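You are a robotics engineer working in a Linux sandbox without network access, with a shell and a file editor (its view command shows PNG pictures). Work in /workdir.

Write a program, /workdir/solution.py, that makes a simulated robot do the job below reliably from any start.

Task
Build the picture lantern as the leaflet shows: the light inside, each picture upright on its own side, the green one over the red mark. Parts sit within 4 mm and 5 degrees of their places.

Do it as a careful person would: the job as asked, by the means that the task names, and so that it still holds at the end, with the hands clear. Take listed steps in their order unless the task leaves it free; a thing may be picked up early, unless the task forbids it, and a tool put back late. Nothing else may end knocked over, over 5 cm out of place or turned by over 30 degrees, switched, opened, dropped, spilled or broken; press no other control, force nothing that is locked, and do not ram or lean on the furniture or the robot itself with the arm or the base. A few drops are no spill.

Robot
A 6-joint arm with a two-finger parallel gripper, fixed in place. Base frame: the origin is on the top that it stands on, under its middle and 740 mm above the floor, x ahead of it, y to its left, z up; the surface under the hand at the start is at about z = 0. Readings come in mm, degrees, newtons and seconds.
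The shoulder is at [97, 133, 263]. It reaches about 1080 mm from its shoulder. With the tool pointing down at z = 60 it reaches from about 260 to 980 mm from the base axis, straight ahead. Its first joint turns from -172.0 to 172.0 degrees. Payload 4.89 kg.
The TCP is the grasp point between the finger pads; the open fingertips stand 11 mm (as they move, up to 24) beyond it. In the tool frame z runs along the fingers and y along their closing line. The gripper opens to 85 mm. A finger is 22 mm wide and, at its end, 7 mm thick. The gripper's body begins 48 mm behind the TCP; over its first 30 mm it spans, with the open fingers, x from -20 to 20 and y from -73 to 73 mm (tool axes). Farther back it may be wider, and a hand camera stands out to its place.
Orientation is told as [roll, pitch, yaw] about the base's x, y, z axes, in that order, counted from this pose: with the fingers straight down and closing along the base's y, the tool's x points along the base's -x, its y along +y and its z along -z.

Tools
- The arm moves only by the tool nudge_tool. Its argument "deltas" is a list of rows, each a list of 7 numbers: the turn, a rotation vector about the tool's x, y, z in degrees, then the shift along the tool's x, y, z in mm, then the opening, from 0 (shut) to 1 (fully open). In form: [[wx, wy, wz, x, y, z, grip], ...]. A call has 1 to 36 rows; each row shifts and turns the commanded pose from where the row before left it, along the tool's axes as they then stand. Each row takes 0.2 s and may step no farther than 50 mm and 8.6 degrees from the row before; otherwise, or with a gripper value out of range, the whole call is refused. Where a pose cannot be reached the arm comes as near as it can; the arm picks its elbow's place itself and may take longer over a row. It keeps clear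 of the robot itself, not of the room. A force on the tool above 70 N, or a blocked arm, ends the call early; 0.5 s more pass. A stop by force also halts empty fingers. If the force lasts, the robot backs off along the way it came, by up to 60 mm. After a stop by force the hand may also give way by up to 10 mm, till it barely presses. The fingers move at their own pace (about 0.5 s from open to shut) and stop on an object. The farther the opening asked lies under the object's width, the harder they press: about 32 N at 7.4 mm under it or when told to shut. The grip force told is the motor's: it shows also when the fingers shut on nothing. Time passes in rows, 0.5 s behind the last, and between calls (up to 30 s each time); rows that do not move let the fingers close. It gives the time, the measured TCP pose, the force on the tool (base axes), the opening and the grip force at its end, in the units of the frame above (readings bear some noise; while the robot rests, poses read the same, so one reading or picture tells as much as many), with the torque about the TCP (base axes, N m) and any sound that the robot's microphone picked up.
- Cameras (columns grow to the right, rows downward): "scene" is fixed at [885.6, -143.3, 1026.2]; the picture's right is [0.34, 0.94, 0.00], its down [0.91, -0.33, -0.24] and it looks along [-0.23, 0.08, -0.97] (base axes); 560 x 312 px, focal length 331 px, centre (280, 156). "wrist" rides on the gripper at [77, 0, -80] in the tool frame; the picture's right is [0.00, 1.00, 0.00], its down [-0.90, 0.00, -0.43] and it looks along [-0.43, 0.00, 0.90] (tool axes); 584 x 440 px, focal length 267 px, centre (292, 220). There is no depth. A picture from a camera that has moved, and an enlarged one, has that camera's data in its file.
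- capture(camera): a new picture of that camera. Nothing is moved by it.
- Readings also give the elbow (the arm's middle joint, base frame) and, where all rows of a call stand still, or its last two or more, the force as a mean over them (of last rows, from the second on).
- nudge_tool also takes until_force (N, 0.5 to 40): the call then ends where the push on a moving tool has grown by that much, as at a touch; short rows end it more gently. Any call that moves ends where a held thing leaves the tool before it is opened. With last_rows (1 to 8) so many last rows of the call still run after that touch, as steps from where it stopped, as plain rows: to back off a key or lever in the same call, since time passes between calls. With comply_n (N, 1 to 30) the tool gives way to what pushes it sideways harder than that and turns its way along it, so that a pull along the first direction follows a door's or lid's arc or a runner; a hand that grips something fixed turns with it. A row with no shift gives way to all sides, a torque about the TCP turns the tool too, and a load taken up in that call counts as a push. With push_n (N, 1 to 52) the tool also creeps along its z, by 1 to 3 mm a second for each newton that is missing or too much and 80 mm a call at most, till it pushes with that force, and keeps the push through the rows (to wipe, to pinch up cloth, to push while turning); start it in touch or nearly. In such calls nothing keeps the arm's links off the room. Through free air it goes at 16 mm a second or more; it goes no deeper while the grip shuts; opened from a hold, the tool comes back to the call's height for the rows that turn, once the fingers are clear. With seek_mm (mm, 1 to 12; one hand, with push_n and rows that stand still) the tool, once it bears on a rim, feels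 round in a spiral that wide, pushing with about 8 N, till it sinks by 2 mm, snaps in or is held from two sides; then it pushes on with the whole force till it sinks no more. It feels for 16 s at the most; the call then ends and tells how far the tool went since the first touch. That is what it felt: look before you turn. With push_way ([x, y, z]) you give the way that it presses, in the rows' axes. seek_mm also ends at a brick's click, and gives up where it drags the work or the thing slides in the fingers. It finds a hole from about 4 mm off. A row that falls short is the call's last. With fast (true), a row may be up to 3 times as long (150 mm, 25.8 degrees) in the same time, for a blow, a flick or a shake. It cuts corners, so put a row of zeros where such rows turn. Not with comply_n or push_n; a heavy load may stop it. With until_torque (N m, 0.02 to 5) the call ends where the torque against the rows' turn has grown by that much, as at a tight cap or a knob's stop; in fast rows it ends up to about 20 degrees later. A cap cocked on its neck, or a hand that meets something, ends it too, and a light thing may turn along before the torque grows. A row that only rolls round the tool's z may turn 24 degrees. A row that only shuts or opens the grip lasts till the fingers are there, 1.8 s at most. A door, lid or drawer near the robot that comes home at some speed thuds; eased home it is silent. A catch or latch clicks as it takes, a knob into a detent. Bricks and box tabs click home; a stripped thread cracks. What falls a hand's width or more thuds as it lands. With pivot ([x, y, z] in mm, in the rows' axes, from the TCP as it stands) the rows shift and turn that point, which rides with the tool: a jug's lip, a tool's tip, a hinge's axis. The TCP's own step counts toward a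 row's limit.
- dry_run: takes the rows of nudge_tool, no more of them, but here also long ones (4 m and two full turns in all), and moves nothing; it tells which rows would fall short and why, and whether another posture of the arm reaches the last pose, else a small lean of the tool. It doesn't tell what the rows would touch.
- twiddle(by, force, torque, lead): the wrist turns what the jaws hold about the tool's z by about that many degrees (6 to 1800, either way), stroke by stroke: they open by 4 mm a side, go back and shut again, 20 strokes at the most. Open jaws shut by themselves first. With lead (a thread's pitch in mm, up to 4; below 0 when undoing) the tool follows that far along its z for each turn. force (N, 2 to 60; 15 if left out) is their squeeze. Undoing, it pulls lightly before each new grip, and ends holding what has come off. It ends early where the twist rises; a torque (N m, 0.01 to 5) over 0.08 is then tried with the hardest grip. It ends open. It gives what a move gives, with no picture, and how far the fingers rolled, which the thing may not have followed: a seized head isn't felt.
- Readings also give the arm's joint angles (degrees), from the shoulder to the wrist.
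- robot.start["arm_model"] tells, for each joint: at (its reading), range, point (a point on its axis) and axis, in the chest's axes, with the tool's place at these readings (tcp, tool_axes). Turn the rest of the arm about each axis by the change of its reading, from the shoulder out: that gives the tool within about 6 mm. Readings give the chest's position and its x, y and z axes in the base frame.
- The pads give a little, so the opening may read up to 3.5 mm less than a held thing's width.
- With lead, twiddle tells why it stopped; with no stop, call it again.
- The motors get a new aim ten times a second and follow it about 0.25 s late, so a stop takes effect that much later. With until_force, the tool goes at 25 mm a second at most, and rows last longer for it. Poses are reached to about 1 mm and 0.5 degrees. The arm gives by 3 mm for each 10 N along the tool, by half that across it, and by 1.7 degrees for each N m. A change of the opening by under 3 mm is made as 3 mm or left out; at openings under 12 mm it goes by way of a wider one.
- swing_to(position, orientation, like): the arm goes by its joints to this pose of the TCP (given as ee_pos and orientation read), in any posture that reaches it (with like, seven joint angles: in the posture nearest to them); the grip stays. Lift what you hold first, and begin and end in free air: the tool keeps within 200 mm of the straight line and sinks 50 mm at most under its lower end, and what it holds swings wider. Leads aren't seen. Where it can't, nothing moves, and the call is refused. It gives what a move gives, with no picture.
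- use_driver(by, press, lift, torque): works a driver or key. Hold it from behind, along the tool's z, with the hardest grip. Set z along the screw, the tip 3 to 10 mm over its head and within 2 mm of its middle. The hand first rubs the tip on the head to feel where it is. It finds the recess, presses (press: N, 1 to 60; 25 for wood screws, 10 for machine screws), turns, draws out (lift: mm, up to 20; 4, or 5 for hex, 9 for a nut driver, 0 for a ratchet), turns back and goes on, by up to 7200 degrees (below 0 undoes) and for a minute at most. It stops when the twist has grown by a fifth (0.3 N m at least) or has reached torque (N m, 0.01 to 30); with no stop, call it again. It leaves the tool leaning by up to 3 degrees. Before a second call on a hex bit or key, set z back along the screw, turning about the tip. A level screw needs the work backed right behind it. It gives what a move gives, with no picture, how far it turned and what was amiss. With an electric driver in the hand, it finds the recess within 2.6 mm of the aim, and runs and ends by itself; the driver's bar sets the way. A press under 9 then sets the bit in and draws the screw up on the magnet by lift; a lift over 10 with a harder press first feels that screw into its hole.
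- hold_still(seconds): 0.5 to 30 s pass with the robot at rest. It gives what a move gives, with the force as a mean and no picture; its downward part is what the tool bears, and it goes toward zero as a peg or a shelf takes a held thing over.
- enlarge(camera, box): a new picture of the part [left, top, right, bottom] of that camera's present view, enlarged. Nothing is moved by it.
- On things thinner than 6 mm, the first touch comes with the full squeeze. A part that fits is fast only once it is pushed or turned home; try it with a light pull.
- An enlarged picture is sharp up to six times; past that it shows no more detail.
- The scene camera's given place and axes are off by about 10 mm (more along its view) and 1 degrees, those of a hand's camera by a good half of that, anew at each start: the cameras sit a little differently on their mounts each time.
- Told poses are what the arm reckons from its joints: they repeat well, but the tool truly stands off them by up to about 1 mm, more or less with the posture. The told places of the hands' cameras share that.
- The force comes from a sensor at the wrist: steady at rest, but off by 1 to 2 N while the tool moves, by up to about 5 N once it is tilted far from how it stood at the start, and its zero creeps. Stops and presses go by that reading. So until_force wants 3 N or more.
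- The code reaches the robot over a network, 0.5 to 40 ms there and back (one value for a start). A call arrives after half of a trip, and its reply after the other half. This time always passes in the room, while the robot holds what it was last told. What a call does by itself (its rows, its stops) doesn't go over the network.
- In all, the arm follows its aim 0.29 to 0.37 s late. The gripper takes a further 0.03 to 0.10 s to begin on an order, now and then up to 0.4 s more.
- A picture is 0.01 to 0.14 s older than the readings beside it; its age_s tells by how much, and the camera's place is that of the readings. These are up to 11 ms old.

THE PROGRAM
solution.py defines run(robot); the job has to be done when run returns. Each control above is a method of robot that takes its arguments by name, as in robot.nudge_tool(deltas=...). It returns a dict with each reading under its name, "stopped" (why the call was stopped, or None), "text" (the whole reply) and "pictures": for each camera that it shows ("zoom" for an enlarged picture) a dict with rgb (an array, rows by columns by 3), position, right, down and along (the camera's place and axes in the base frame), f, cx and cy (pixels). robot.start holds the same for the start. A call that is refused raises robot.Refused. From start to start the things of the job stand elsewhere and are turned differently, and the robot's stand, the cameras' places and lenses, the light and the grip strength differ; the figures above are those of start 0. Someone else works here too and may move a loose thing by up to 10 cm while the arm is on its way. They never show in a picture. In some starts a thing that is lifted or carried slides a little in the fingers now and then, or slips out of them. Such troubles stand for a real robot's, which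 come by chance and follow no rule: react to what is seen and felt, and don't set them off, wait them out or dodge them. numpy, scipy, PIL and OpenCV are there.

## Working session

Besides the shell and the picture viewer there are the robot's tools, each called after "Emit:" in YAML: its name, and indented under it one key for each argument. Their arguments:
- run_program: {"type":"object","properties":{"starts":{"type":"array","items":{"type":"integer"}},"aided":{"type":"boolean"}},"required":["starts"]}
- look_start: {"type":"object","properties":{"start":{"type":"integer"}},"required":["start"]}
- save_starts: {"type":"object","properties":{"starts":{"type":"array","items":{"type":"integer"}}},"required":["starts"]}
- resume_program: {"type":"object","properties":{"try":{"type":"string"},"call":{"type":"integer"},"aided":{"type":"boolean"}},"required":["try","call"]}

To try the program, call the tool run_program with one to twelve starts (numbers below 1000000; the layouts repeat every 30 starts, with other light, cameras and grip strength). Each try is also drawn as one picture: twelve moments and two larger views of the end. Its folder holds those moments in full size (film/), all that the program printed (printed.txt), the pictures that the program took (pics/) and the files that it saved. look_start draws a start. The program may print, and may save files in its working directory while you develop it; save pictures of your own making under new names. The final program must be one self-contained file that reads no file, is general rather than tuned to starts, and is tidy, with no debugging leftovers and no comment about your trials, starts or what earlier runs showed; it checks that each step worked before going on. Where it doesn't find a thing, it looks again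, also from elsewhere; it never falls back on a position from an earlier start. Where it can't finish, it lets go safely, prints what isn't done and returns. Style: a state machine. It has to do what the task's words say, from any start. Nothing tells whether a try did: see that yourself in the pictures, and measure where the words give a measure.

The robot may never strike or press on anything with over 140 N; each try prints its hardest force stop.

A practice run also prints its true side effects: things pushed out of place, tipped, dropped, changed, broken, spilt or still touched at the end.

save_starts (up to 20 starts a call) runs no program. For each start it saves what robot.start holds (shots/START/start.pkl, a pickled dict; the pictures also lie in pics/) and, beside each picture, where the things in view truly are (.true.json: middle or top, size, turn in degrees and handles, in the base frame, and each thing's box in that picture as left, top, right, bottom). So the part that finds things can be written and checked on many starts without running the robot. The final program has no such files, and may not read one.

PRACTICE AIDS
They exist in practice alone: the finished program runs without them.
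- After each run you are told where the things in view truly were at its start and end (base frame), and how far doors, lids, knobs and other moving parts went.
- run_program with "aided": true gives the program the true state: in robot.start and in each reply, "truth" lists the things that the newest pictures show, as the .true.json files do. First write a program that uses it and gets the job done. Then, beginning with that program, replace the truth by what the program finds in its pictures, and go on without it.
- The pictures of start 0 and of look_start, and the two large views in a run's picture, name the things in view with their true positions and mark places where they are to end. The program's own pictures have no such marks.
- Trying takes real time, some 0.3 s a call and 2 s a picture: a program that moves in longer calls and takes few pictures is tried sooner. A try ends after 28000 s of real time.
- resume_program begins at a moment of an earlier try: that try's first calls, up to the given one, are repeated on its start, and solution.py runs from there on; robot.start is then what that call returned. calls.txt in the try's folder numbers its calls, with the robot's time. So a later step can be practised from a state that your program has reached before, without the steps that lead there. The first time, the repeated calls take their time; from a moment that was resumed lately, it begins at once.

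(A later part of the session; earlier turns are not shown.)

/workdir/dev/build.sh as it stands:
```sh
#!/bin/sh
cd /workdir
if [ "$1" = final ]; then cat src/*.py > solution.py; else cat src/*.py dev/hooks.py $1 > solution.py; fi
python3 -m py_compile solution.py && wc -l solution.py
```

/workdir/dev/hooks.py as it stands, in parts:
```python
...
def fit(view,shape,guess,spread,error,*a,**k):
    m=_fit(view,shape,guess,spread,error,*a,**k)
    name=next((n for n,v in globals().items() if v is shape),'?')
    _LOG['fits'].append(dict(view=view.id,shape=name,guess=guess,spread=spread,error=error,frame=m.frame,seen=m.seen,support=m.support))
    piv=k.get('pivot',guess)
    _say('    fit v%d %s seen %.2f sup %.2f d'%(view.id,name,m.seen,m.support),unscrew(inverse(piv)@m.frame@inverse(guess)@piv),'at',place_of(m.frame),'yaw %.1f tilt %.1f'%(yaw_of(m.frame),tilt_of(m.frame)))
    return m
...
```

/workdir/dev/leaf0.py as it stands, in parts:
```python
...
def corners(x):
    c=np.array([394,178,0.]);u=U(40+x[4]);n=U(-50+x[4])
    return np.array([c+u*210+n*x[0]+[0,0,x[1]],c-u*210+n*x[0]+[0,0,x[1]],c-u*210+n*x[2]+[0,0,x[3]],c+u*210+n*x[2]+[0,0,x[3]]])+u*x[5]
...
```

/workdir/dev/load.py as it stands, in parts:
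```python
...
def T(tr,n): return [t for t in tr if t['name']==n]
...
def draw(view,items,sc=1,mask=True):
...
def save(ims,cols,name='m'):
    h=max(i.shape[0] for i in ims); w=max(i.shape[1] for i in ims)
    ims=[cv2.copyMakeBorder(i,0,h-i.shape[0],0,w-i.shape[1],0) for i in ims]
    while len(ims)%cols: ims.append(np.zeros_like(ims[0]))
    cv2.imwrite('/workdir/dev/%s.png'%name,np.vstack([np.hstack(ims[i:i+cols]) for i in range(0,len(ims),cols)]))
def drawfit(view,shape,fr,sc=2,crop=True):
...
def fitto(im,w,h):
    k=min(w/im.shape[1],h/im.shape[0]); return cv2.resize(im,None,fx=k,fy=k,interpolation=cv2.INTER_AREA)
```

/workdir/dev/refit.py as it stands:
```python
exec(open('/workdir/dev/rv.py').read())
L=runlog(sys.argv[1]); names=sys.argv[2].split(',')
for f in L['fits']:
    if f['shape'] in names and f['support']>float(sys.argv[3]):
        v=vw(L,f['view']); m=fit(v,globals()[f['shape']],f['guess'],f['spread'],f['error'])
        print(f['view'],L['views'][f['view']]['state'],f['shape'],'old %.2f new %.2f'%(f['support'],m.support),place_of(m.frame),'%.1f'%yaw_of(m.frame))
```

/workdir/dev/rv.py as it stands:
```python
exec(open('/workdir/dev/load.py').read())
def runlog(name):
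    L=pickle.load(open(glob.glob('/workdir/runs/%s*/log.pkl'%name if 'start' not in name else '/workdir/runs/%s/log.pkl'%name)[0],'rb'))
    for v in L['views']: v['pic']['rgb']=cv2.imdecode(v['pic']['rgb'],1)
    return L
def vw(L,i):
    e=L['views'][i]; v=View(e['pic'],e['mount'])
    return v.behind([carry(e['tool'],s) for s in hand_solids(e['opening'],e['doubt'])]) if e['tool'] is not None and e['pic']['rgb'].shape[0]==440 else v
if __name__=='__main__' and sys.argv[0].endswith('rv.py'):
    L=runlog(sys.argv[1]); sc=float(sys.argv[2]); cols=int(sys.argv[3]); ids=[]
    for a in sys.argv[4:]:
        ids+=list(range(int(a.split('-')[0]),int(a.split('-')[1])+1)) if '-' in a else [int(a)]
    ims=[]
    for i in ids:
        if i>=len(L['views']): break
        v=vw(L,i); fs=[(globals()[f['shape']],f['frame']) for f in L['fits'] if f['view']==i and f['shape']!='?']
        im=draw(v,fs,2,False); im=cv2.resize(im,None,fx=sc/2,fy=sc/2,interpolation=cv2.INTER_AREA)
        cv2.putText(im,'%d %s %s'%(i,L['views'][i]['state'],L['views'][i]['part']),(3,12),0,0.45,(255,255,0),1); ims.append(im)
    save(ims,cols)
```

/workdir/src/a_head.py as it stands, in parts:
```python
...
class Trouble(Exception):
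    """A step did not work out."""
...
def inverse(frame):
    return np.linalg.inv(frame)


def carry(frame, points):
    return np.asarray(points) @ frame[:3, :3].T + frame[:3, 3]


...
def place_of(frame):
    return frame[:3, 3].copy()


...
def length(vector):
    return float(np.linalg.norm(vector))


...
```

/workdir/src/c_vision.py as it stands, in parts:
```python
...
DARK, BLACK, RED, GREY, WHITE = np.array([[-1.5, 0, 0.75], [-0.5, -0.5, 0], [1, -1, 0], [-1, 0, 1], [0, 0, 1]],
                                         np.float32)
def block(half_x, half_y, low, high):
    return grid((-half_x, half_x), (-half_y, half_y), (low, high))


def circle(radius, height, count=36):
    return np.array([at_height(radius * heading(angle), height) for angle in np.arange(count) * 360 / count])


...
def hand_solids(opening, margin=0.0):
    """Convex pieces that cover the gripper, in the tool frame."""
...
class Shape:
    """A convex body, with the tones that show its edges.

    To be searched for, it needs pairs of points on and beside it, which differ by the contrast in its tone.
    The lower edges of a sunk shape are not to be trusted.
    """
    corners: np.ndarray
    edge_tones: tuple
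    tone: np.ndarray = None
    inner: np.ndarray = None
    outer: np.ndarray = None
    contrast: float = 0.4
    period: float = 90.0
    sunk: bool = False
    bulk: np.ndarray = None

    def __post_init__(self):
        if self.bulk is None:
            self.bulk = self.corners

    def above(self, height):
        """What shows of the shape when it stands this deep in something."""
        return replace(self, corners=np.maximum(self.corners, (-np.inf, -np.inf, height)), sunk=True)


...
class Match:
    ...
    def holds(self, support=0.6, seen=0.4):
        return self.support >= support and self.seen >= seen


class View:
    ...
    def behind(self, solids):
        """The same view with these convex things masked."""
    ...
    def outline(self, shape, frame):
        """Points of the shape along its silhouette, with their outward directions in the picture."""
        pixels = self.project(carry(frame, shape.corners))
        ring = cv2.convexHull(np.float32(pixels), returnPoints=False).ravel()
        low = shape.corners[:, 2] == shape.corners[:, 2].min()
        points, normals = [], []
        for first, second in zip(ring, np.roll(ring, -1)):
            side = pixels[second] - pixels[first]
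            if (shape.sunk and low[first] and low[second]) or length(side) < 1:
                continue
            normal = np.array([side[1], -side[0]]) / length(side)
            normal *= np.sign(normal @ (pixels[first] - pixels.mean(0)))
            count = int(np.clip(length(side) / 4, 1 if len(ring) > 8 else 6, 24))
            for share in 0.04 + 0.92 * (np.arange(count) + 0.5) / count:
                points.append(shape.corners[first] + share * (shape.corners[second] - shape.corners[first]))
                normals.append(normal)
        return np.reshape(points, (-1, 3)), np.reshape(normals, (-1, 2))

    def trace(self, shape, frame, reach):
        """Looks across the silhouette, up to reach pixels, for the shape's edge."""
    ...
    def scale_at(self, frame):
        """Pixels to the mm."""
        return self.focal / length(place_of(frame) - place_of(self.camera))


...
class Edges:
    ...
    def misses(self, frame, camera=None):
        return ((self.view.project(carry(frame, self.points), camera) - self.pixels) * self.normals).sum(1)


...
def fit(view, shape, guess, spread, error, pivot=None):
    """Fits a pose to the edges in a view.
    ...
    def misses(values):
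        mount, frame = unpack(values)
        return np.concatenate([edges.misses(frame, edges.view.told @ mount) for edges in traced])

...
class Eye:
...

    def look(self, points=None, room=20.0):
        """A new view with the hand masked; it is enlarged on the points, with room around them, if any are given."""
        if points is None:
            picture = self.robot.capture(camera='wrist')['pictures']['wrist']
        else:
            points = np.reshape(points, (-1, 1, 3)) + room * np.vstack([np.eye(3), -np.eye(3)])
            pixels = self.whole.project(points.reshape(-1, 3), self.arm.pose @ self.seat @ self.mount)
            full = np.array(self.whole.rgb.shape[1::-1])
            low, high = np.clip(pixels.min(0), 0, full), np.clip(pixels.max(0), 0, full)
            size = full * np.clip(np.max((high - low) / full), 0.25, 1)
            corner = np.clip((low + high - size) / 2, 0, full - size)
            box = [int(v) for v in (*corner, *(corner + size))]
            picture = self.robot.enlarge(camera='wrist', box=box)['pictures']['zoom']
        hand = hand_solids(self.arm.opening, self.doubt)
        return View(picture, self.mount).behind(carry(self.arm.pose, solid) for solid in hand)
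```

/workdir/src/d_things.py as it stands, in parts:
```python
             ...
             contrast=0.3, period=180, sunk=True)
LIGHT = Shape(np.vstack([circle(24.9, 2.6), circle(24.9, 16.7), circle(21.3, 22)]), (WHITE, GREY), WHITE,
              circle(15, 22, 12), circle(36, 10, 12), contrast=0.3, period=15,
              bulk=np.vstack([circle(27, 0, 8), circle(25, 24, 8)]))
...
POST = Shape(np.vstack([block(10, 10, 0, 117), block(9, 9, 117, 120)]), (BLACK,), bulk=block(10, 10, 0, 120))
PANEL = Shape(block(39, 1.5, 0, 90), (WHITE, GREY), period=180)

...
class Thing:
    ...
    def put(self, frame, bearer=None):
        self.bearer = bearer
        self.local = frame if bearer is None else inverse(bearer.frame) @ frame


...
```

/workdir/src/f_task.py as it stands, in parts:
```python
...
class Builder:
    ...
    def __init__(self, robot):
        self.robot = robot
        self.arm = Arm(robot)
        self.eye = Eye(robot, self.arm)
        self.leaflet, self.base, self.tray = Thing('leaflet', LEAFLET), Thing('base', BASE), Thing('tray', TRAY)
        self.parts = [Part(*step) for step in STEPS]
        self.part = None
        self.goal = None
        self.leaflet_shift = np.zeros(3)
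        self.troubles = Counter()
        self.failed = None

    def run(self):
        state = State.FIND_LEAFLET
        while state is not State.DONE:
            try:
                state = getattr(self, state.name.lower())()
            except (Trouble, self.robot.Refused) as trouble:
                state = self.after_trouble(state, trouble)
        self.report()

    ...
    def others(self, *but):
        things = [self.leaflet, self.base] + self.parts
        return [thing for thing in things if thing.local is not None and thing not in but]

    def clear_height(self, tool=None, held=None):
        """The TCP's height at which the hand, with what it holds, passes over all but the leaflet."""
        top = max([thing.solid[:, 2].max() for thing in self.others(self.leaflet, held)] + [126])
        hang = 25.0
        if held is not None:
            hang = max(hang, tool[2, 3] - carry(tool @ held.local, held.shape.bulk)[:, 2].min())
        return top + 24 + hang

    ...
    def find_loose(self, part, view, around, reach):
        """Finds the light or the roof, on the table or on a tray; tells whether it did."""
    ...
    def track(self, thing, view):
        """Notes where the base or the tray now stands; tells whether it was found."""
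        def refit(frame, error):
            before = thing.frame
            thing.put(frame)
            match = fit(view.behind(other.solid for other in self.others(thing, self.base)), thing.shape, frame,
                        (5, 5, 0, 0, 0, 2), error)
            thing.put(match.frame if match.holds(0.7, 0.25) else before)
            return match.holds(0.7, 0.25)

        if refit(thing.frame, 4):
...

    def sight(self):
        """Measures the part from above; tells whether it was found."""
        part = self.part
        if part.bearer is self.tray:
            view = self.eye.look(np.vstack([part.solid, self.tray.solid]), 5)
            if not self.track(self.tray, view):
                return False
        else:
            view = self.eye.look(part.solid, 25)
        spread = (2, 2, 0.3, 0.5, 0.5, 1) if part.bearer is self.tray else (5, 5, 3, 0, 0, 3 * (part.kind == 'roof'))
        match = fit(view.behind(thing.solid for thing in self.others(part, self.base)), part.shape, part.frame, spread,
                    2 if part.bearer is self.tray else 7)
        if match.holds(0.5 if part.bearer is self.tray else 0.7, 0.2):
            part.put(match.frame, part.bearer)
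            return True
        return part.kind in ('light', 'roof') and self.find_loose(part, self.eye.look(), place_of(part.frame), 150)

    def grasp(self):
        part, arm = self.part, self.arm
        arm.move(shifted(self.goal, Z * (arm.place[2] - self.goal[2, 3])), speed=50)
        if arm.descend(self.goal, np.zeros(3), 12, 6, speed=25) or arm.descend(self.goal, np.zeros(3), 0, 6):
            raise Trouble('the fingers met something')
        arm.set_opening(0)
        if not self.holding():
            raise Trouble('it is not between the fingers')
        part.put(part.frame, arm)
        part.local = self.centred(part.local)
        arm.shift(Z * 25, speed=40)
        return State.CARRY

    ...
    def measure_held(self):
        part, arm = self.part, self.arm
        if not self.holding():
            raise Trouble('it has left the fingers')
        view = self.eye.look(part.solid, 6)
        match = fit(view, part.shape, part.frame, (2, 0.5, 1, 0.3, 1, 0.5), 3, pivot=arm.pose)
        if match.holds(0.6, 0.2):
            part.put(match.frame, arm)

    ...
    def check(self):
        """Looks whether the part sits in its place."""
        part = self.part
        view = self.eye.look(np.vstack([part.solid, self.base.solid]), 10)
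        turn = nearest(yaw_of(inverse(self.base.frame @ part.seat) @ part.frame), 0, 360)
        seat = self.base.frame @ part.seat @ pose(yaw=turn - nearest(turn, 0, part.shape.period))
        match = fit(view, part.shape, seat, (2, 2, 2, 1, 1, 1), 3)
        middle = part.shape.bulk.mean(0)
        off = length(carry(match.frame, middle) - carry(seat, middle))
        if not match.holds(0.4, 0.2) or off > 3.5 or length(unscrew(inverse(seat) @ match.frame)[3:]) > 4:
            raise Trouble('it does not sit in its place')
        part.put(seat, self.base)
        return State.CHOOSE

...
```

View /workdir/dev/m.png

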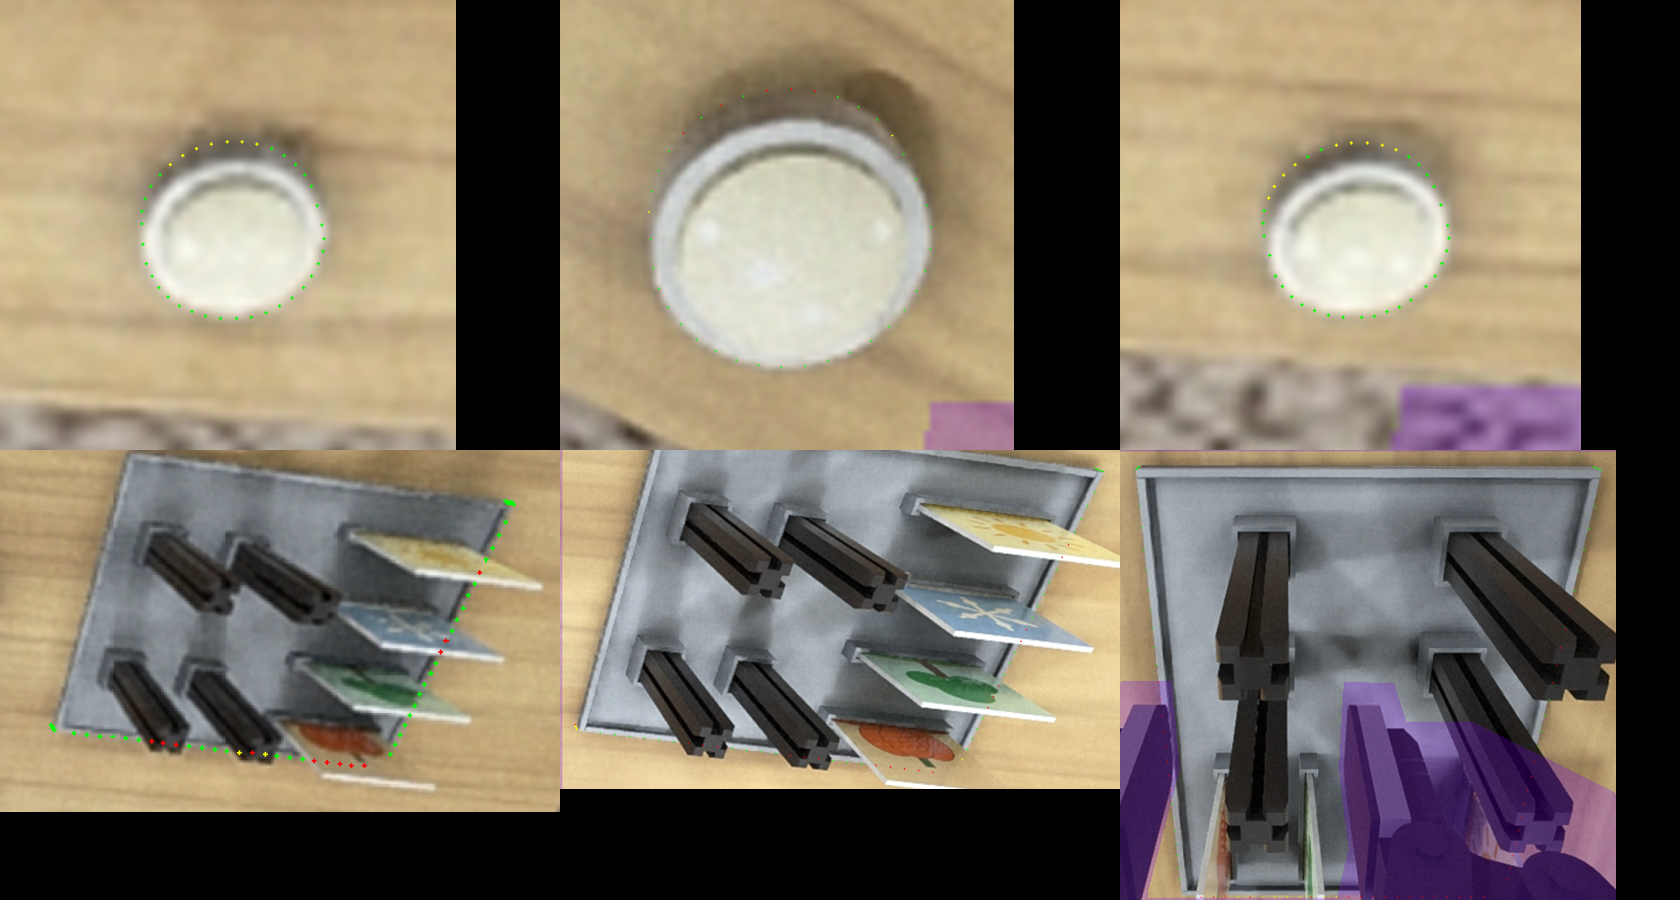

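```bash
cd /workdir && python3 - <<'EOF'
p='src/c_vision.py'; s=open(p).read()
s=s.replace("count = int(np.clip(length(side) / 4, 1 if len(ring) > 8 else 6, 24))","count = int(np.clip(length(side) / 4, shape.side_points, 24))")
s=s.replace("""    sunk: bool = False
    bulk""","""    sunk: bool = False
    side_points: int = 1
    bulk""")
open(p,'w').write(s)
p='src/d_things.py'; s=open(p).read()
s=s.replace("np.vstack([circle(24.9, 2.6), circle(24.9, 16.7), circle(21.3, 22)])","np.vstack([circle(24.9, 16.7), circle(21.3, 22)])")
s=s.replace("PANEL = Shape(block(39, 1.5, 0, 90), (WHITE, GREY), period=180)","PANEL = Shape(block(39, 1.5, 0, 90), (WHITE, GREY), period=180, side_points=6)")
open(p,'w').write(s)
p='src/f_task.py'; s=open(p).read()
s=s.replace('''        self.troubles = Counter()
        self.failed = None
''','''        self.visits, self.troubles = Counter(), Counter()
''')
s=s.replace('''            try:
                state = getattr(self, state.name.lower())()
''','''            self.visits[state, self.part] += 1
            try:
                if self.visits[state, self.part] > 12:
                    raise Trouble('there is no headway')
                state = getattr(self, state.name.lower())()
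''')
old=s[s.index('    def sight(self):'):s.index('    def grasp(self):')]
new='''    def sight(self):
        """Measures the part from above; tells whether it was found."""
        part = self.part
        if part.bearer is self.tray:
            before = part.frame
            view = self.eye.look(np.vstack([part.solid, self.tray.solid]), 5)
            if not self.track(self.tray, view):
                return False
            if length(place_of(part.frame) - place_of(before)) > 10:
                return True
            match = fit(self.unhidden(view, part), part.shape.above(16), part.frame, (1.5, 1.5, 0.3, 0.5, 0.5, 1), 2)
        else:
            view = self.eye.look(part.solid, 25)
            match = fit(self.unhidden(view, part), part.shape, part.frame, (5, 5, 3, 0, 0, 3 * (part.kind == 'roof')), 7)
        if match.holds(0.4 if part.bearer is self.tray else 0.7, 0.2):
            part.put(match.frame, part.bearer)
            return True
        return part.kind in ('light', 'roof') and self.find_loose(part, self.eye.look(), place_of(part.frame), 150)

'''
s=s.replace(old,new)
s=s.replace('''    def clear_height(self''','''    def unhidden(self, view, thing):
        """The view with all that may hide the thing, or merge with it, masked."""
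        return view.behind(other.solid for other in self.others(thing, self.base))

    def clear_height(self''')
s=s.replace('''            match = fit(view.behind(other.solid for other in self.others(thing, self.base)), thing.shape, frame,
                        (5, 5, 0, 0, 0, 2), error)
            thing.put(match.frame if match.holds(0.7, 0.25) else before)
            return match.holds(0.7, 0.25)
''','''            match = fit(self.unhidden(view, thing), thing.shape, frame, (5, 5, 0, 0, 0, 2), error)
            thing.put(match.frame if match.holds(0.65, 0.25) else before)
            return match.holds(0.65, 0.25)
''')
s=s.replace('''        view = self.eye.look(part.solid, 6)
        match''','''        view = self.eye.look(part.solid, 6, masked=part.kind != 'picture')
        match''')
s=s.replace('''        match = fit(view, part.shape, seat, (2, 2, 2, 1, 1, 1), 3)
''','''        shape = part.shape.above(20) if part.kind in ('post', 'picture') else part.shape
        match = fit(view, shape, seat, (2, 2, 2, 1, 1, 1), 3)
''')
s=s.replace('''            raise Trouble('it does not sit in its place')
''','''            print('it does not sit in its place',part.name,match.support,match.seen,off)
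''')
open(p,'w').write(s)
p='src/c_vision.py'; s=open(p).read()
s=s.replace("def look(self, points=None, room=20.0):","def look(self, points=None, room=20.0, masked=True):")
s=s.replace("hand = hand_solids(self.arm.opening, self.doubt)","hand = hand_solids(self.arm.opening, self.doubt) if masked else []")
open(p,'w').write(s)
p='dev/hooks.py'; s=open(p).read()
s=s.replace("if v is shape),'?')","if isinstance(v,Shape) and v.bulk is shape.bulk),'?')")
s=s.replace("frame=m.frame,seen","low=shape.corners[:,2].min(),pivot=k.get('pivot'),free=np.packbits(view.free),frame=m.frame,seen")
open(p,'w').write(s)
EOF
python3 dev/refit.py 012 LIGHT,TRAY,POST 0.55 | head -50; dev/build.sh
```

```text
35 SURVEY TRAY old 1.00 new 1.00 [ 390.4  -172.83    0.  ] 54.5
35 SURVEY TRAY old 0.76 new 0.73 [759.52 243.12   0.  ] 43.1
36 SURVEY TRAY old 0.58 new 0.61 [759.48 243.23   0.  ] 43.0
35 SURVEY LIGHT old 0.82 new 1.00 [735.16 -17.46   2.29] 0.0
35 SURVEY LIGHT old 0.58 new 0.53 [728.39 114.92   1.97] 0.0
37 APPROACH LIGHT old 1.00 new 0.68 [737.98 -19.89   1.15] 0.0
38 APPROACH LIGHT old 1.00 new 0.96 [739.31 -20.27  -0.73] 0.0
40 APPROACH LIGHT old 0.68 new 1.00 [794.05  11.31   0.95] 0.0
41 SEARCH LIGHT old 0.71 new 1.00 [790.82  14.35   2.23] 0.0
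41 SEARCH LIGHT old 0.69 new 0.56 [729.81 115.67   1.93] 0.0
42 SEARCH LIGHT old 1.00 new 1.00 [795.51  11.34   2.15] 0.0
42 SEARCH LIGHT old 0.61 new 0.56 [736.12 111.05   2.04] 0.0
42 SEARCH LIGHT old 0.60 new 0.44 [ 280.16 -207.33    1.98] 0.0
43 APPROACH LIGHT old 1.00 new 0.69 [794.21  11.25   1.4 ] 0.0
44 APPROACH LIGHT old 1.00 new 0.95 [796.26  10.63  -1.9 ] 0.0
47 CHECK LIGHT old 0.91 new 0.69 [549.42  48.48  27.12] -2.6
48 APPROACH TRAY old 0.81 new 0.76 [760.96 241.24   0.  ] 43.2
1207 solution.py
```

```bash
cd /workdir && python3 - <<'EOF'
exec(open('/workdir/dev/rv.py').read())
L=runlog('012'); ims=[]
for vid,name,k in ((37,'LIGHT',0),(44,'LIGHT',0),(47,'LIGHT',0)):
    f=[f for f in L['fits'] if f['view']==vid and f['shape']==name][k]; v=vw(L,vid)
    ims.append(fitto(drawfit(v,globals()[name],f['frame'],3),560,560))
save(ims,3)
EOF
```

```text
(no output)
```

View /workdir/dev/m.png

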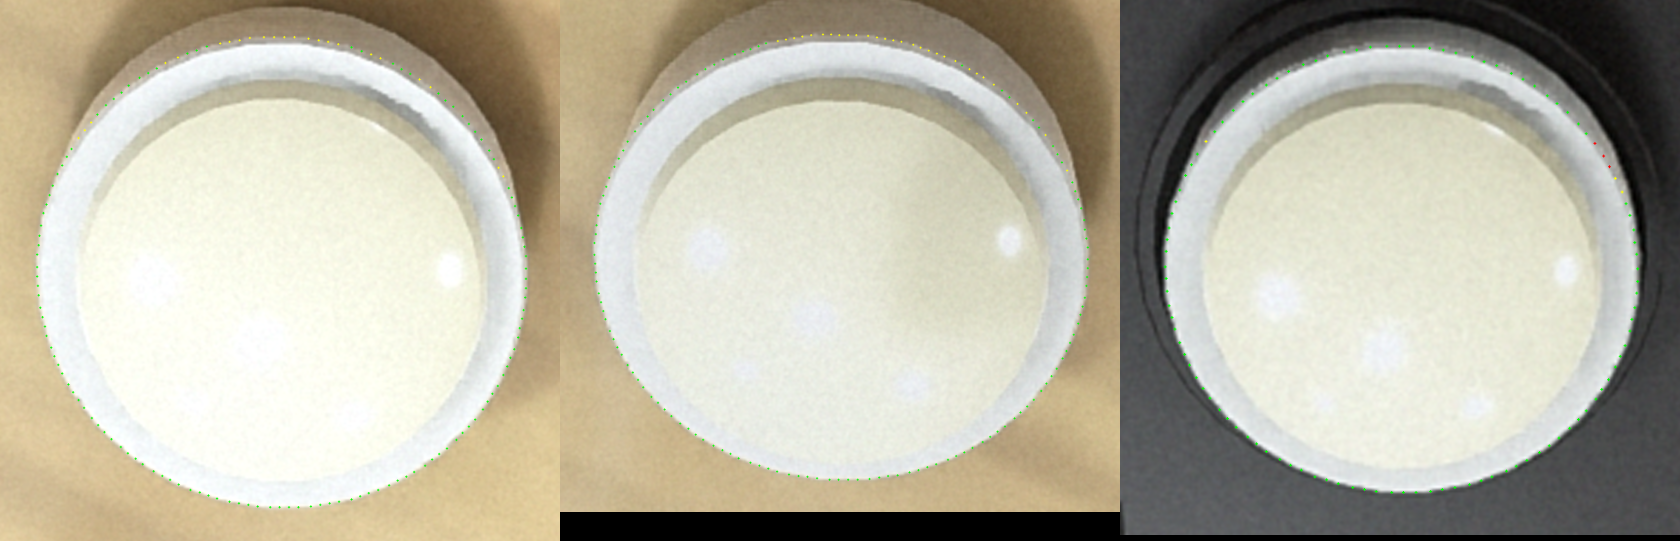

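```bash
cd /workdir && python3 - <<'EOF'
exec(open('/workdir/dev/rv.py').read())
L=runlog('012')
fs=[[f for f in L['fits'] if f['view']==vid and f['shape']=='LIGHT'][0] for vid in (37,38,43,44,47)]
vs=[vw(L,f['view']) for f in fs]
for r in (24.3,24.5,24.7,24.9):
  for z in (17,17.5,18,18.5):
    sh=replace(LIGHT,corners=np.vstack([circle(r,z),circle(21.3,22)]))
    ms=np.concatenate([v.trace(sh,f['frame'],8).misses(f['frame'])/v.scale_at(f['frame']) for v,f in zip(vs,fs)])
    print(r,z,'%.2f'%np.sqrt(np.mean(np.clip(ms,-1,1)**2)),end=' | ')
  print()
EOF
```

```text
24.3 17 0.53 | 24.3 17.5 0.48 | 24.3 18 0.47 | 24.3 18.5 0.51 | 
24.5 17 0.42 | 24.5 17.5 0.37 | 24.5 18 0.39 | 24.5 18.5 0.46 | 
24.7 17 0.38 | 24.7 17.5 0.36 | 24.7 18 0.41 | 24.7 18.5 0.49 | 
24.9 17 0.42 | 24.9 17.5 0.43 | 24.9 18 0.49 | 24.9 18.5 0.59 | 
```

```bash
cd /workdir && sed -i 's/circle(24.9, 16.7), circle(21.3, 22)/circle(24.6, 17.5), circle(21.3, 22)/' src/d_things.py && python3 dev/refit.py 012 LIGHT 0.65 && dev/build.sh
```

```text
35 SURVEY LIGHT old 0.82 new 1.00 [734.63 -17.2    2.37] 0.0
37 APPROACH LIGHT old 1.00 new 0.84 [737.9  -19.87   1.5 ] 0.0
38 APPROACH LIGHT old 1.00 new 0.96 [739.31 -20.24  -0.87] 0.0
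40 APPROACH LIGHT old 0.68 new 1.00 [793.14  11.26   1.86] 0.0
41 SEARCH LIGHT old 0.71 new 1.00 [790.24  14.57   2.32] 0.0
41 SEARCH LIGHT old 0.69 new 0.53 [729.22 115.23   1.92] 0.0
42 SEARCH LIGHT old 1.00 new 1.00 [795.31  11.33   2.32] 0.0
43 APPROACH LIGHT old 1.00 new 0.94 [794.25  11.19   1.5 ] 0.0
44 APPROACH LIGHT old 1.00 new 0.97 [795.39  10.95  -0.78] 0.0
47 CHECK LIGHT old 0.91 new 0.94 [549.18  48.63  27.42] -2.7
1207 solution.py
```

Emit:
run_program:
  starts: [30,37,49,55]
  aided: true

```text
start 30: the program ran to its end; ended at 182 s after 106 calls; force stops 0; side effects: none; picture: runs/013_start30/film.png
truly, at the start (base frame, mm): lantern base middle [600.0, -44.0, 17.0], turned 39.0 degrees; puck light middle [696.0, -160.0, 13.0], turned -117.0 degrees; lantern roof middle [309.0, -262.0, 34.0], turned 37.0 degrees; grooved post middle [679.0, 156.0, 64.0], turned 45.0 degrees; picture panel middle [809.0, 253.0, 49.0], turned 45.0 degrees; grooved post middle [720.0, 197.0, 64.0], turned 45.0 degrees; picture panel middle [874.0, 188.0, 49.0], turned 45.0 degrees; grooved post middle [742.0, 92.0, 64.0], turned 45.0 degrees; picture panel middle [776.0, 286.0, 49.0], turned 45.0 degrees; grooved post middle [783.0, 133.0, 64.0], turned 45.0 degrees; picture panel middle [840.0, 222.0, 49.0], turned 45.0 degrees; leaflet middle [394.0, 178.0, 133.0], turned 40.0 degrees; lantern panel tray middle [778.0, 191.0, 11.0], turned 45.0 degrees
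truly, at the end (base frame, mm): lantern base middle [600.0, -44.0, 17.0], turned 39.0 degrees; puck light middle [600.0, -44.0, 39.0], turned -108.0 degrees; lantern roof middle [309.0, -262.0, 34.0], turned 37.0 degrees; grooved post middle [679.0, 155.0, 64.0], turned 45.0 degrees; picture panel middle [809.0, 253.0, 49.0], turned 45.0 degrees; grooved post middle [720.0, 196.0, 64.0], turned 45.0 degrees; picture panel middle [874.0, 188.0, 49.0], turned 45.0 degrees; grooved post middle [574.0, -7.0, 36.0], turned 128.0 degrees; picture panel middle [777.0, 285.0, 49.0], turned 45.0 degrees; grooved post middle [784.0, 133.0, 64.0], turned 45.0 degrees; picture panel middle [841.0, 221.0, 49.0], turned 45.0 degrees; leaflet middle [395.0, 179.0, 133.0], turned 40.0 degrees; label printer lid middle [172.0, 577.0, 279.0], turned to -0.0 degrees (shut 0.0, open 92.0); label printer middle [145.0, 601.0, 195.0], turned -135.0 degrees
truly, parts that move: label printer lid turns from 0 (shut) to 92 (open) degrees: -0 at the start, -0 to -0 on the way, -0 at the end
SEAT (post 1): it stopped 15 mm over its seat
SEAT (post 1): it stopped 15 mm over its seat
SEAT (post 1): it stopped 34 mm over its seat
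SEAT (post 1): it stopped 34 mm over its seat
Not done: post 1, post 2, post 3, post 4, blue picture, orange picture, yellow picture, green picture, roof.
calls 106 pictures 28 real s 186

start 37: the program ran to its end; ended at 305 s after 227 calls; force stops 0; side effects: none; picture: runs/013_start37/film.png
truly, at the start (base frame, mm): lantern base middle [598.0, 86.0, 17.0], turned 75.0 degrees; puck light middle [462.0, -60.0, 17.0], turned 4.0 degrees; lantern roof middle [365.0, -145.0, 34.0], turned 50.0 degrees; grooved post middle [737.0, 300.0, 64.0], turned 38.0 degrees; picture panel middle [878.0, 381.0, 49.0], turned 38.0 degrees; grooved post middle [782.0, 335.0, 64.0], turned 38.0 degrees; picture panel middle [934.0, 309.0, 49.0], turned 38.0 degrees; grooved post middle [792.0, 229.0, 64.0], turned 38.0 degrees; picture panel middle [849.0, 417.0, 49.0], turned 38.0 degrees; grooved post middle [838.0, 265.0, 64.0], turned 38.0 degrees; picture panel middle [905.0, 346.0, 49.0], turned 38.0 degrees; lantern roof tray middle [394.0, -111.0, 5.0], turned 50.0 degrees; leaflet middle [446.0, 316.0, 133.0], turned 51.0 degrees
truly, at the end (base frame, mm): lantern base middle [598.0, 86.0, 17.0], turned 75.0 degrees; puck light middle [599.0, 87.0, 39.0], turned 35.0 degrees; lantern roof middle [365.0, -145.0, 34.0], turned 50.0 degrees; grooved post middle [631.0, 32.0, 66.0], turned -15.0 degrees; picture panel middle [555.0, 97.0, 71.0], turned -105.0 degrees; grooved post middle [653.0, 119.0, 66.0], turned -15.0 degrees; picture panel middle [588.0, 43.0, 71.0], turned -15.0 degrees; grooved post middle [543.0, 54.0, 66.0], turned -105.0 degrees; picture panel middle [850.0, 413.0, 52.0], turned 37.0 degrees; grooved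 post middle [566.0, 141.0, 66.0], turned 75.0 degrees; picture panel middle [908.0, 342.0, 49.0], turned 37.0 degrees; lantern panel tray middle [842.0, 320.0, 11.0], turned 37.0 degrees
CARRY (yellow picture): a move ended early (stopped in row 8: the held thing left the tool; the commanded pose is now the measured one)
SEARCH (yellow picture): it was not found
SEARCH (yellow picture): it was not found
SEARCH (yellow picture): it was not found
RECOVER (yellow picture): a move ended early (out of reach)
RECOVER (yellow picture): a move ended early (out of reach)
RECOVER (yellow picture): a move ended early (out of reach)
RECOVER (yellow picture): a move ended early (out of reach)
Not done: yellow picture, green picture, roof.
calls 227 pictures 40 real s 344

start 49: the program ran to its end; ended at 409 s after 261 calls; force stops 0; side effects: none; picture: runs/013_start49/film.png
truly, at the start (base frame, mm): lantern base middle [513.0, 60.0, 17.0], turned 32.0 degrees; puck light middle [363.0, -63.0, 17.0], turned -108.0 degrees; lantern roof middle [261.0, -199.0, 34.0], turned 123.0 degrees; grooved post middle [613.0, 241.0, 64.0], turned 42.0 degrees; picture panel middle [748.0, 332.0, 49.0], turned 42.0 degrees; grooved post middle [656.0, 280.0, 64.0], turned 42.0 degrees; picture panel middle [809.0, 263.0, 49.0], turned 42.0 degrees; grooved post middle [673.0, 174.0, 64.0], turned 42.0 degrees; picture panel middle [717.0, 366.0, 49.0], turned 42.0 degrees; grooved post middle [716.0, 213.0, 64.0], turned 42.0 degrees; picture panel middle [777.0, 299.0, 49.0], turned 42.0 degrees; lantern panel tray middle [713.0, 271.0, 11.0], turned 42.0 degrees; leaflet middle [295.0, 241.0, 133.0], turned 51.0 degrees
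truly, at the end (base frame, mm): lantern base middle [513.0, 60.0, 17.0], turned 32.0 degrees; puck light middle [513.0, 60.0, 39.0], turned -76.0 degrees; lantern roof middle [616.0, 158.0, 43.0], turned -155.0 degrees; grooved post middle [499.0, -2.0, 66.0], turned -58.0 degrees; picture panel middle [489.0, 98.0, 71.0], turned -148.0 degrees; grooved post middle [575.0, 46.0, 66.0], turned 32.0 degrees; picture panel middle [474.0, 36.0, 71.0], turned -58.0 degrees; grooved post middle [451.0, 74.0, 66.0], turned 122.0 degrees; picture panel middle [551.0, 84.0, 71.0], turned 123.0 degrees; grooved post middle [527.0, 122.0, 66.0], turned 32.0 degrees; picture panel middle [538.0, 22.0, 71.0], turned 32.0 degrees; leaflet middle [290.0, 245.0, 133.0], turned 50.0 degrees; label printer middle [74.0, 672.0, 195.0], turned -135.0 degrees
CARRY (roof): the base is not in sight
CARRY (roof): the base is not in sight
CARRY (roof): the base is not in sight
CARRY (roof): the base is not in sight
Not done: roof.
calls 261 pictures 61 real s 468

start 55: the program ran to its end; ended at 388 s after 236 calls; force stops 0; side effects: none; picture: runs/013_start55/film.png
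truly, at the start (base frame, mm): lantern base middle [558.0, 60.0, 17.0], turned 18.0 degrees; puck light middle [515.0, -95.0, 13.0], turned -159.0 degrees; lantern roof middle [309.0, -224.0, 34.0], turned 44.0 degrees; grooved post middle [643.0, 191.0, 64.0], turned 45.0 degrees; picture panel middle [774.0, 288.0, 49.0], turned 45.0 degrees; grooved post middle [684.0, 232.0, 64.0], turned 45.0 degrees; picture panel middle [839.0, 223.0, 49.0], turned 45.0 degrees; grooved post middle [707.0, 127.0, 64.0], turned 45.0 degrees; picture panel middle [741.0, 321.0, 49.0], turned 45.0 degrees; grooved post middle [748.0, 168.0, 64.0], turned 45.0 degrees; picture panel middle [805.0, 257.0, 49.0], turned 45.0 degrees; leaflet middle [371.0, 225.0, 133.0], turned 48.0 degrees; lantern panel tray middle [742.0, 226.0, 11.0], turned 45.0 degrees
truly, at the end (base frame, mm): lantern base middle [558.0, 60.0, 17.0], turned 18.0 degrees; puck light middle [559.0, 60.0, 39.0], turned -141.0 degrees; lantern roof middle [309.0, -224.0, 34.0], turned 44.0 degrees; grooved post middle [529.0, 4.0, 66.0], turned -72.0 degrees; picture panel middle [544.0, 103.0, 71.0], turned -162.0 degrees; grooved post middle [615.0, 31.0, 66.0], turned 18.0 degrees; picture panel middle [841.0, 221.0, 49.0], turned 45.0 degrees; grooved post middle [502.0, 89.0, 66.0], turned 108.0 degrees; picture panel middle [742.0, 320.0, 49.0], turned 45.0 degrees; grooved post middle [587.0, 117.0, 66.0], turned 18.0 degrees; picture panel middle [807.0, 255.0, 49.0], turned 45.0 degrees; leaflet middle [363.0, 231.0, 133.0], turned 48.0 degrees; label printer middle [110.0, 636.0, 195.0], turned -135.0 degrees
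SEARCH (orange picture): it was not found
SEARCH (orange picture): it was not found
SEARCH (orange picture): it was not found
SEARCH (orange picture): it was not found
Not done: orange picture, yellow picture, green picture, roof.
calls 236 pictures 59 real s 393
```

```bash
cd /workdir; awk '/^CHECK light/{f=1} f' runs/013_start30/trace.txt | cut -c1-200 | head -75
```

```text
CHECK light call 51
    fit v17 LIGHT seen 1.00 sup 0.94 d [-0.7  0.3  1.8  0.4  0.  -0. ] at [600.1 -44.7  27.8] yaw 9.2 tilt 0.4
CHOOSE light call 52
APPROACH post 1 call 52
  #54 11 rows  [740.9  92.8 174.6] [ 0.1  0.1 45. ] F [-0.3 -0.5  0.7] op 40.4 t 90  
    fit v18 TRAY seen 0.43 sup 0.91 d [-0.2 -1.9  0.   0.   0.   0.1] at [778.1 189.9   0. ] yaw 45.1 tilt 0.0
    fit v18 POST seen 0.87 sup 0.85 d [ 0.5  0.1 -0.1  0.1  0.2  0. ] at [743.1  91.3   3.9] yaw 45.1 tilt 0.2
GRASP post 1 call 55
  #56 2 rows  [742.6  91.7 174.5] [ 0.1  0.1 45. ] F [-0.3 -0.3 -0.1] op 40.4 t 91  
  #57 11 rows 6 [744.3  91.4 121.3] [ 0.1  0.1 45. ] F [-0.3  0.1  0.6] op 40.4 t 94  
  #58 3 rows 6 [743.2  91.6 109.8] [ 0.1  0.1 45. ] F [ 0.  -0.2  0.6] op 40.4 t 95  
  #59 1 rows  [743.3  91.6 110. ] [ 0.1  0.1 45.5] F [ 0.4 -0.6  0.8] op 20.0 t 96  
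  #60 5 rows  [743.4  91.4 134.7] [ 0.1  0.1 45.5] F [ 0.  -0.2  0. ] op 20.0 t 98  
CARRY post 1 call 60
  #62 33 rows  [538.6 -38.4 256.8] [   0.    -0.4 -140.8] F [0.2 0.1 0. ] op 20.0 t 105  
    fit v19 BASE seen 1.00 sup 0.93 d [ 0.7  0.3  0.   0.   0.  -0. ] at [601.2 -44.2   0. ] yaw 39.2 tilt 0.0
    fit v20 POST seen 0.52 sup 0.51 d [ 0.2  0.9 -0.1 -0.2 -0.   0.1] at [539.  -39.6 150.8] yaw -140.9 tilt 0.3
  in hand [  0.1  -0.  106.1] tilt 0.1
SEAT post 1 call 64
  #65 2 rows  [538.8 -37.6 257.5] [   0.    -0.4 -140.7] F [ 0.2 -0.2 -0.3] op 20.0 t 106  
  #66 11 rows 6 [538.5 -37.8 148. ] [  -0.1   -0.4 -140.7] F [ 0.2 -0.2  0.3] op 20.0 t 112  
  #67 3 rows 6 [538.2 -37.2 138.6] [  -0.3   -0.5 -140.8] F [-1.5  0.5 -0.4] op 20.0 t 113  
  #68 6 rows 6 [538.4 -37.7 128.1] [  -0.5   -0.6 -140.8] F [-2.6  1.2  1.4] op 20.0 t 114  
  #69 7 rows 9 [537.9 -37.6 127.5] [  -0.2   -0.4 -140.8] F [-1.6  0.1  1.5] op 20.0 t 116 stopped in row 3: the force on the tool changed by as much as was asked; the commanded pose now lies on the r
  !! Trouble('it stopped 15 mm over its seat')
RECOVER post 1 call 69
  #70 14 rows  [537.9 -38.7 255.9] [  -0.1   -0.4 -140.7] F [ 0.4  0.  -0.4] op 20.0 t 119  
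CARRY post 1 call 70
  #72 2 rows  [538.  -38.7 255.7] [   0.3    0.  -140.7] F [-0.2 -0.3 -0.6] op 20.0 t 120  
    fit v21 BASE seen 1.00 sup 0.93 d [ 0.  -0.2  0.   0.   0.   0.1] at [601.4 -44.3   0. ] yaw 39.2 tilt 0.0
    fit v22 POST seen 0.52 sup 0.51 d [-0.1  1.1 -0.1 -0.1 -0.1  0.2] at [539.1 -40.2 149.7] yaw -140.9 tilt 0.4
  in hand [  0.1  -0.  106.1] tilt 0.1
SEAT post 1 call 74
  #75 2 rows  [537.8 -38.7 255.7] [   0.3    0.  -140.7] F [-0.2 -0.5 -0.7] op 20.0 t 121  
  #76 11 rows 6 [538.1 -36.5 148.3] [   0.3    0.  -140.7] F [ 0.  -0.4  0.1] op 20.0 t 126  
  #77 3 rows 6 [537.1 -38.2 137.5] [  -0.2    0.  -140.7] F [-0.9  0.6 -0.4] op 20.0 t 128  
  #78 5 rows 6 [538.4 -37.9 128.3] [  -0.4   -0.4 -140.8] F [-3.4  0.8  1.3] op 20.0 t 129  
  #79 7 rows 9 [538.2 -37.8 127.5] [  -0.3   -0.3 -140.8] F [-1.6  0.2  1. ] op 20.0 t 130 stopped in row 3: the force on the tool changed by as much as was asked; the commanded pose now lies on the r
  !! Trouble('it stopped 15 mm over its seat')
RECOVER post 1 call 79
  #80 14 rows  [538.5 -37.8 255.9] [   0.     0.  -140.8] F [-0.5 -0.1 -0.7] op 20.0 t 134  
CARRY post 1 call 80
  #82 2 rows  [538.5 -37.9 255.8] [   0.     0.  -140.8] F [-0.3 -0.5 -0.5] op 20.0 t 135  
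    fit v23 BASE seen 1.00 sup 0.93 d [-0.   0.2  0.   0.   0.  -0. ] at [601.2 -44.1   0. ] yaw 39.2 tilt 0.0
    fit v24 POST seen 0.52 sup 0.63 d [ 0.8  0.6  0.6 -0.1  1.4  0.1] at [541.8 -36.3 149.2] yaw -140.9 tilt 1.5
  in hand [  3.6   0.8 106.6] tilt 1.5
SEAT post 1 call 84
  #85 2 rows  [537.6 -37.5 255.7] [   0.    -1.4 -140.8] F [-0.2 -0.4 -0.5] op 20.0 t 136  
  #86 11 rows 6 [536.8 -37.6 149.5] [   0.    -1.4 -140.8] F [ 0.  -0.1 -0.1] op 20.0 t 141  
  #87 3 rows 6 [536.9 -37.8 146.9] [   0.    -1.4 -140.8] F [ 0.  -0.1  0.7] op 20.0 t 142 stopped in row 3: the force on the tool changed by as much as was asked; the commanded pose now lies on the r
  !! Trouble('it stopped 34 mm over its seat')
RECOVER post 1 call 87
  #88 12 rows  [536.1 -38.1 256.8] [  -0.2   -1.7 -140.8] F [-0.4  0.2 -0.3] op 20.0 t 145  
CARRY post 1 call 88
  #90 2 rows  [536.9 -38.3 256.7] [  -0.2   -1.6 -140.8] F [-0.5 -0.3 -0.3] op 20.0 t 146  
    fit v25 BASE seen 1.00 sup 0.93 d [-0.  0.  0.  0.  0.  0.] at [601.1 -44.1   0. ] yaw 39.2 tilt 0.0
    fit v26 POST seen 0.52 sup 0.59 d [-1.   0.2  0.4  0.   0.4  0. ] at [537.5 -38.6 149.7] yaw -140.9 tilt 0.3
  in hand [  3.6   0.8 106.6] tilt 1.5
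SEAT post 1 call 92
  #93 2 rows  [536.9 -38.3 256.7] [  -0.2   -1.7 -140.8] F [-0.2 -0.4 -0.4] op 20.0 t 147  
  #94 11 rows 6 [537.5 -37.4 149.1] [  -0.2   -1.6 -140.8] F [-0.5  0.   0.1] op 20.0 t 152  
  #95 3 rows 6 [537.8 -37.7 146.9] [  -0.2   -1.7 -140.8] F [0.3 0.  1.3] op 20.0 t 153 stopped in row 3: the force on the tool changed by as much as was asked; the commanded pose now lies on the row'
  !! Trouble('it stopped 34 mm over its seat')
GIVE_UP post 1 call 95
  #96 1 rows  [537.4 -37.7 146.7] [  -0.2   -1.7 -140.8] F [ 0.1 -0.4  0.3] op 84.8 t 154  
  #97 8 rows  [537.2 -37.7 250.2] [  -0.2   -1.7 -140.8] F [-0.3 -1.   0. ] op 84.8 t 157  
RETURN_LEAFLET post 1 call 97
  #98 36 rows  [581.2 194.5 429.9] [-0.2  3.9 80.6] F [0.1 0.1 0. ] op 84.8 t 164  
  #99 8 rows  [591.2 244.9 430.2] [ -0.2   4.9 129.1] F [ 0.2 -1.   0. ] op 84.8 t 167  
    fit v27 LEAFLET seen 0.83 sup 1.00 d [ 3.8  5.2  0.8  0.2 -0.   0.5] at [459.9 265.2   0.8] yaw 39.6 tilt 0.2
    fit v27 LEAFLET seen 0.73 sup 0.20 d [-0.9  5.4 -0.1  0.8  0.   0.3] at [352.6 243.5  -0.1] yaw 19.4 tilt 0.8
    fit v27 LEAFLET seen 0.83 sup 1.00 d [-34.   16.6   0.8   0.2  -0.   -7.5] at [459.9 265.2   0.8] yaw 39.6 tilt 0.2
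  #101 18 rows  [481.9 394.5 311.8] [-30.    0.   39.8] F [ 0.4 -0.9 -0.9] op 60.0 t 171  
  #102 11 rows 8 [498.4 374.4 270.2] [-29.9   0.   39.8] F [-0.3 -0.1 -1.4] op 60.0 t 174  
  #103 1 rows  [498.3 374.6 270.5] [-30.    0.   39.6] F [-0.3 -0.2 -0.5] op 3.2 t 175  
```

```bash
cd /workdir && cat > dev/fv.py <<'EOF'
# fv.py RUN cols w h view[:k] ... : shows logged fits with found edges
exec(open('/workdir/dev/rv.py').read())
def fview(L,f):
    v=vw(L,f['view']); v.free=np.unpackbits(f['free'])[:v.free.size].reshape(v.free.shape); return v
def fshape(f):
    sh=globals()[f['shape']]
    return sh.above(f['low']) if f['low']>sh.corners[:,2].min() else sh
if sys.argv[0].endswith('fv.py'):
    L=runlog(sys.argv[1]); cols,w,h=map(int,sys.argv[2:5]); ims=[]
    for a in sys.argv[5:]:
        i=int(a.split(':')[0]); fs=[f for f in L['fits'] if f['view']==i]
        if fs:
            f=fs[int(a.split(':')[1]) if ':' in a else -1]; im=drawfit(fview(L,f),fshape(f),f['frame'],2,False); txt=' %s %.2f'%(f['shape'],f['support'])
        else: im=draw(vw(L,i),[],2,False); txt=''
        im=fitto(im,w,h); cv2.putText(im,'%d %s %s'%(i,L['views'][i]['state'],L['views'][i]['part'])+txt,(3,12),0,0.45,(255,255,0),1); ims.append(im)
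    save(ims,cols)
EOF
python3 dev/fv.py 013_start30 2 800 600 19 20 24 18; python3 - <<'EOF'
exec(open('/workdir/dev/rv.py').read())
L=runlog('013_start30')
for i in (18,19,20,22,24):
    e=L['views'][i]
    for t in T(e['truth'],'grooved post'):
        c=carry(inverse(e['tool']),t['centre'])
        if length(c[:2])<20: print(i,c,{k:v for k,v in t.items() if k not in('box','name')})
EOF
```

```text
18 [ -0.41  -1.54 110.6 ] {'centre': [742.0, 92.0, 64.0], 'size': [20.0, 20.0, 120.0], 'yaw': 45.0, 'tilt': 0, 'foot_top_z': [4.0, 124.0]}
19 [ 0.22 -0.69 61.8 ] {'centre': [538.0, -38.0, 195.0], 'size': [20.0, 20.0, 120.0], 'yaw': -141.0, 'tilt': 1, 'foot_top_z': [135.0, 255.0]}
20 [ 0.22 -0.69 61.8 ] {'centre': [538.0, -38.0, 195.0], 'size': [20.0, 20.0, 120.0], 'yaw': -141.0, 'tilt': 1, 'foot_top_z': [135.0, 255.0]}
22 [-0.19 -0.09 61.7 ] {'centre': [538.0, -39.0, 194.0], 'size': [20.0, 20.0, 120.0], 'yaw': -141.0, 'tilt': 0, 'foot_top_z': [134.0, 254.0]}
24 [ 0.18 -1.01 60.8 ] {'centre': [538.0, -37.0, 195.0], 'size': [20.0, 20.0, 120.0], 'yaw': -141.0, 'tilt': 1, 'foot_top_z': [134.0, 255.0]}
```

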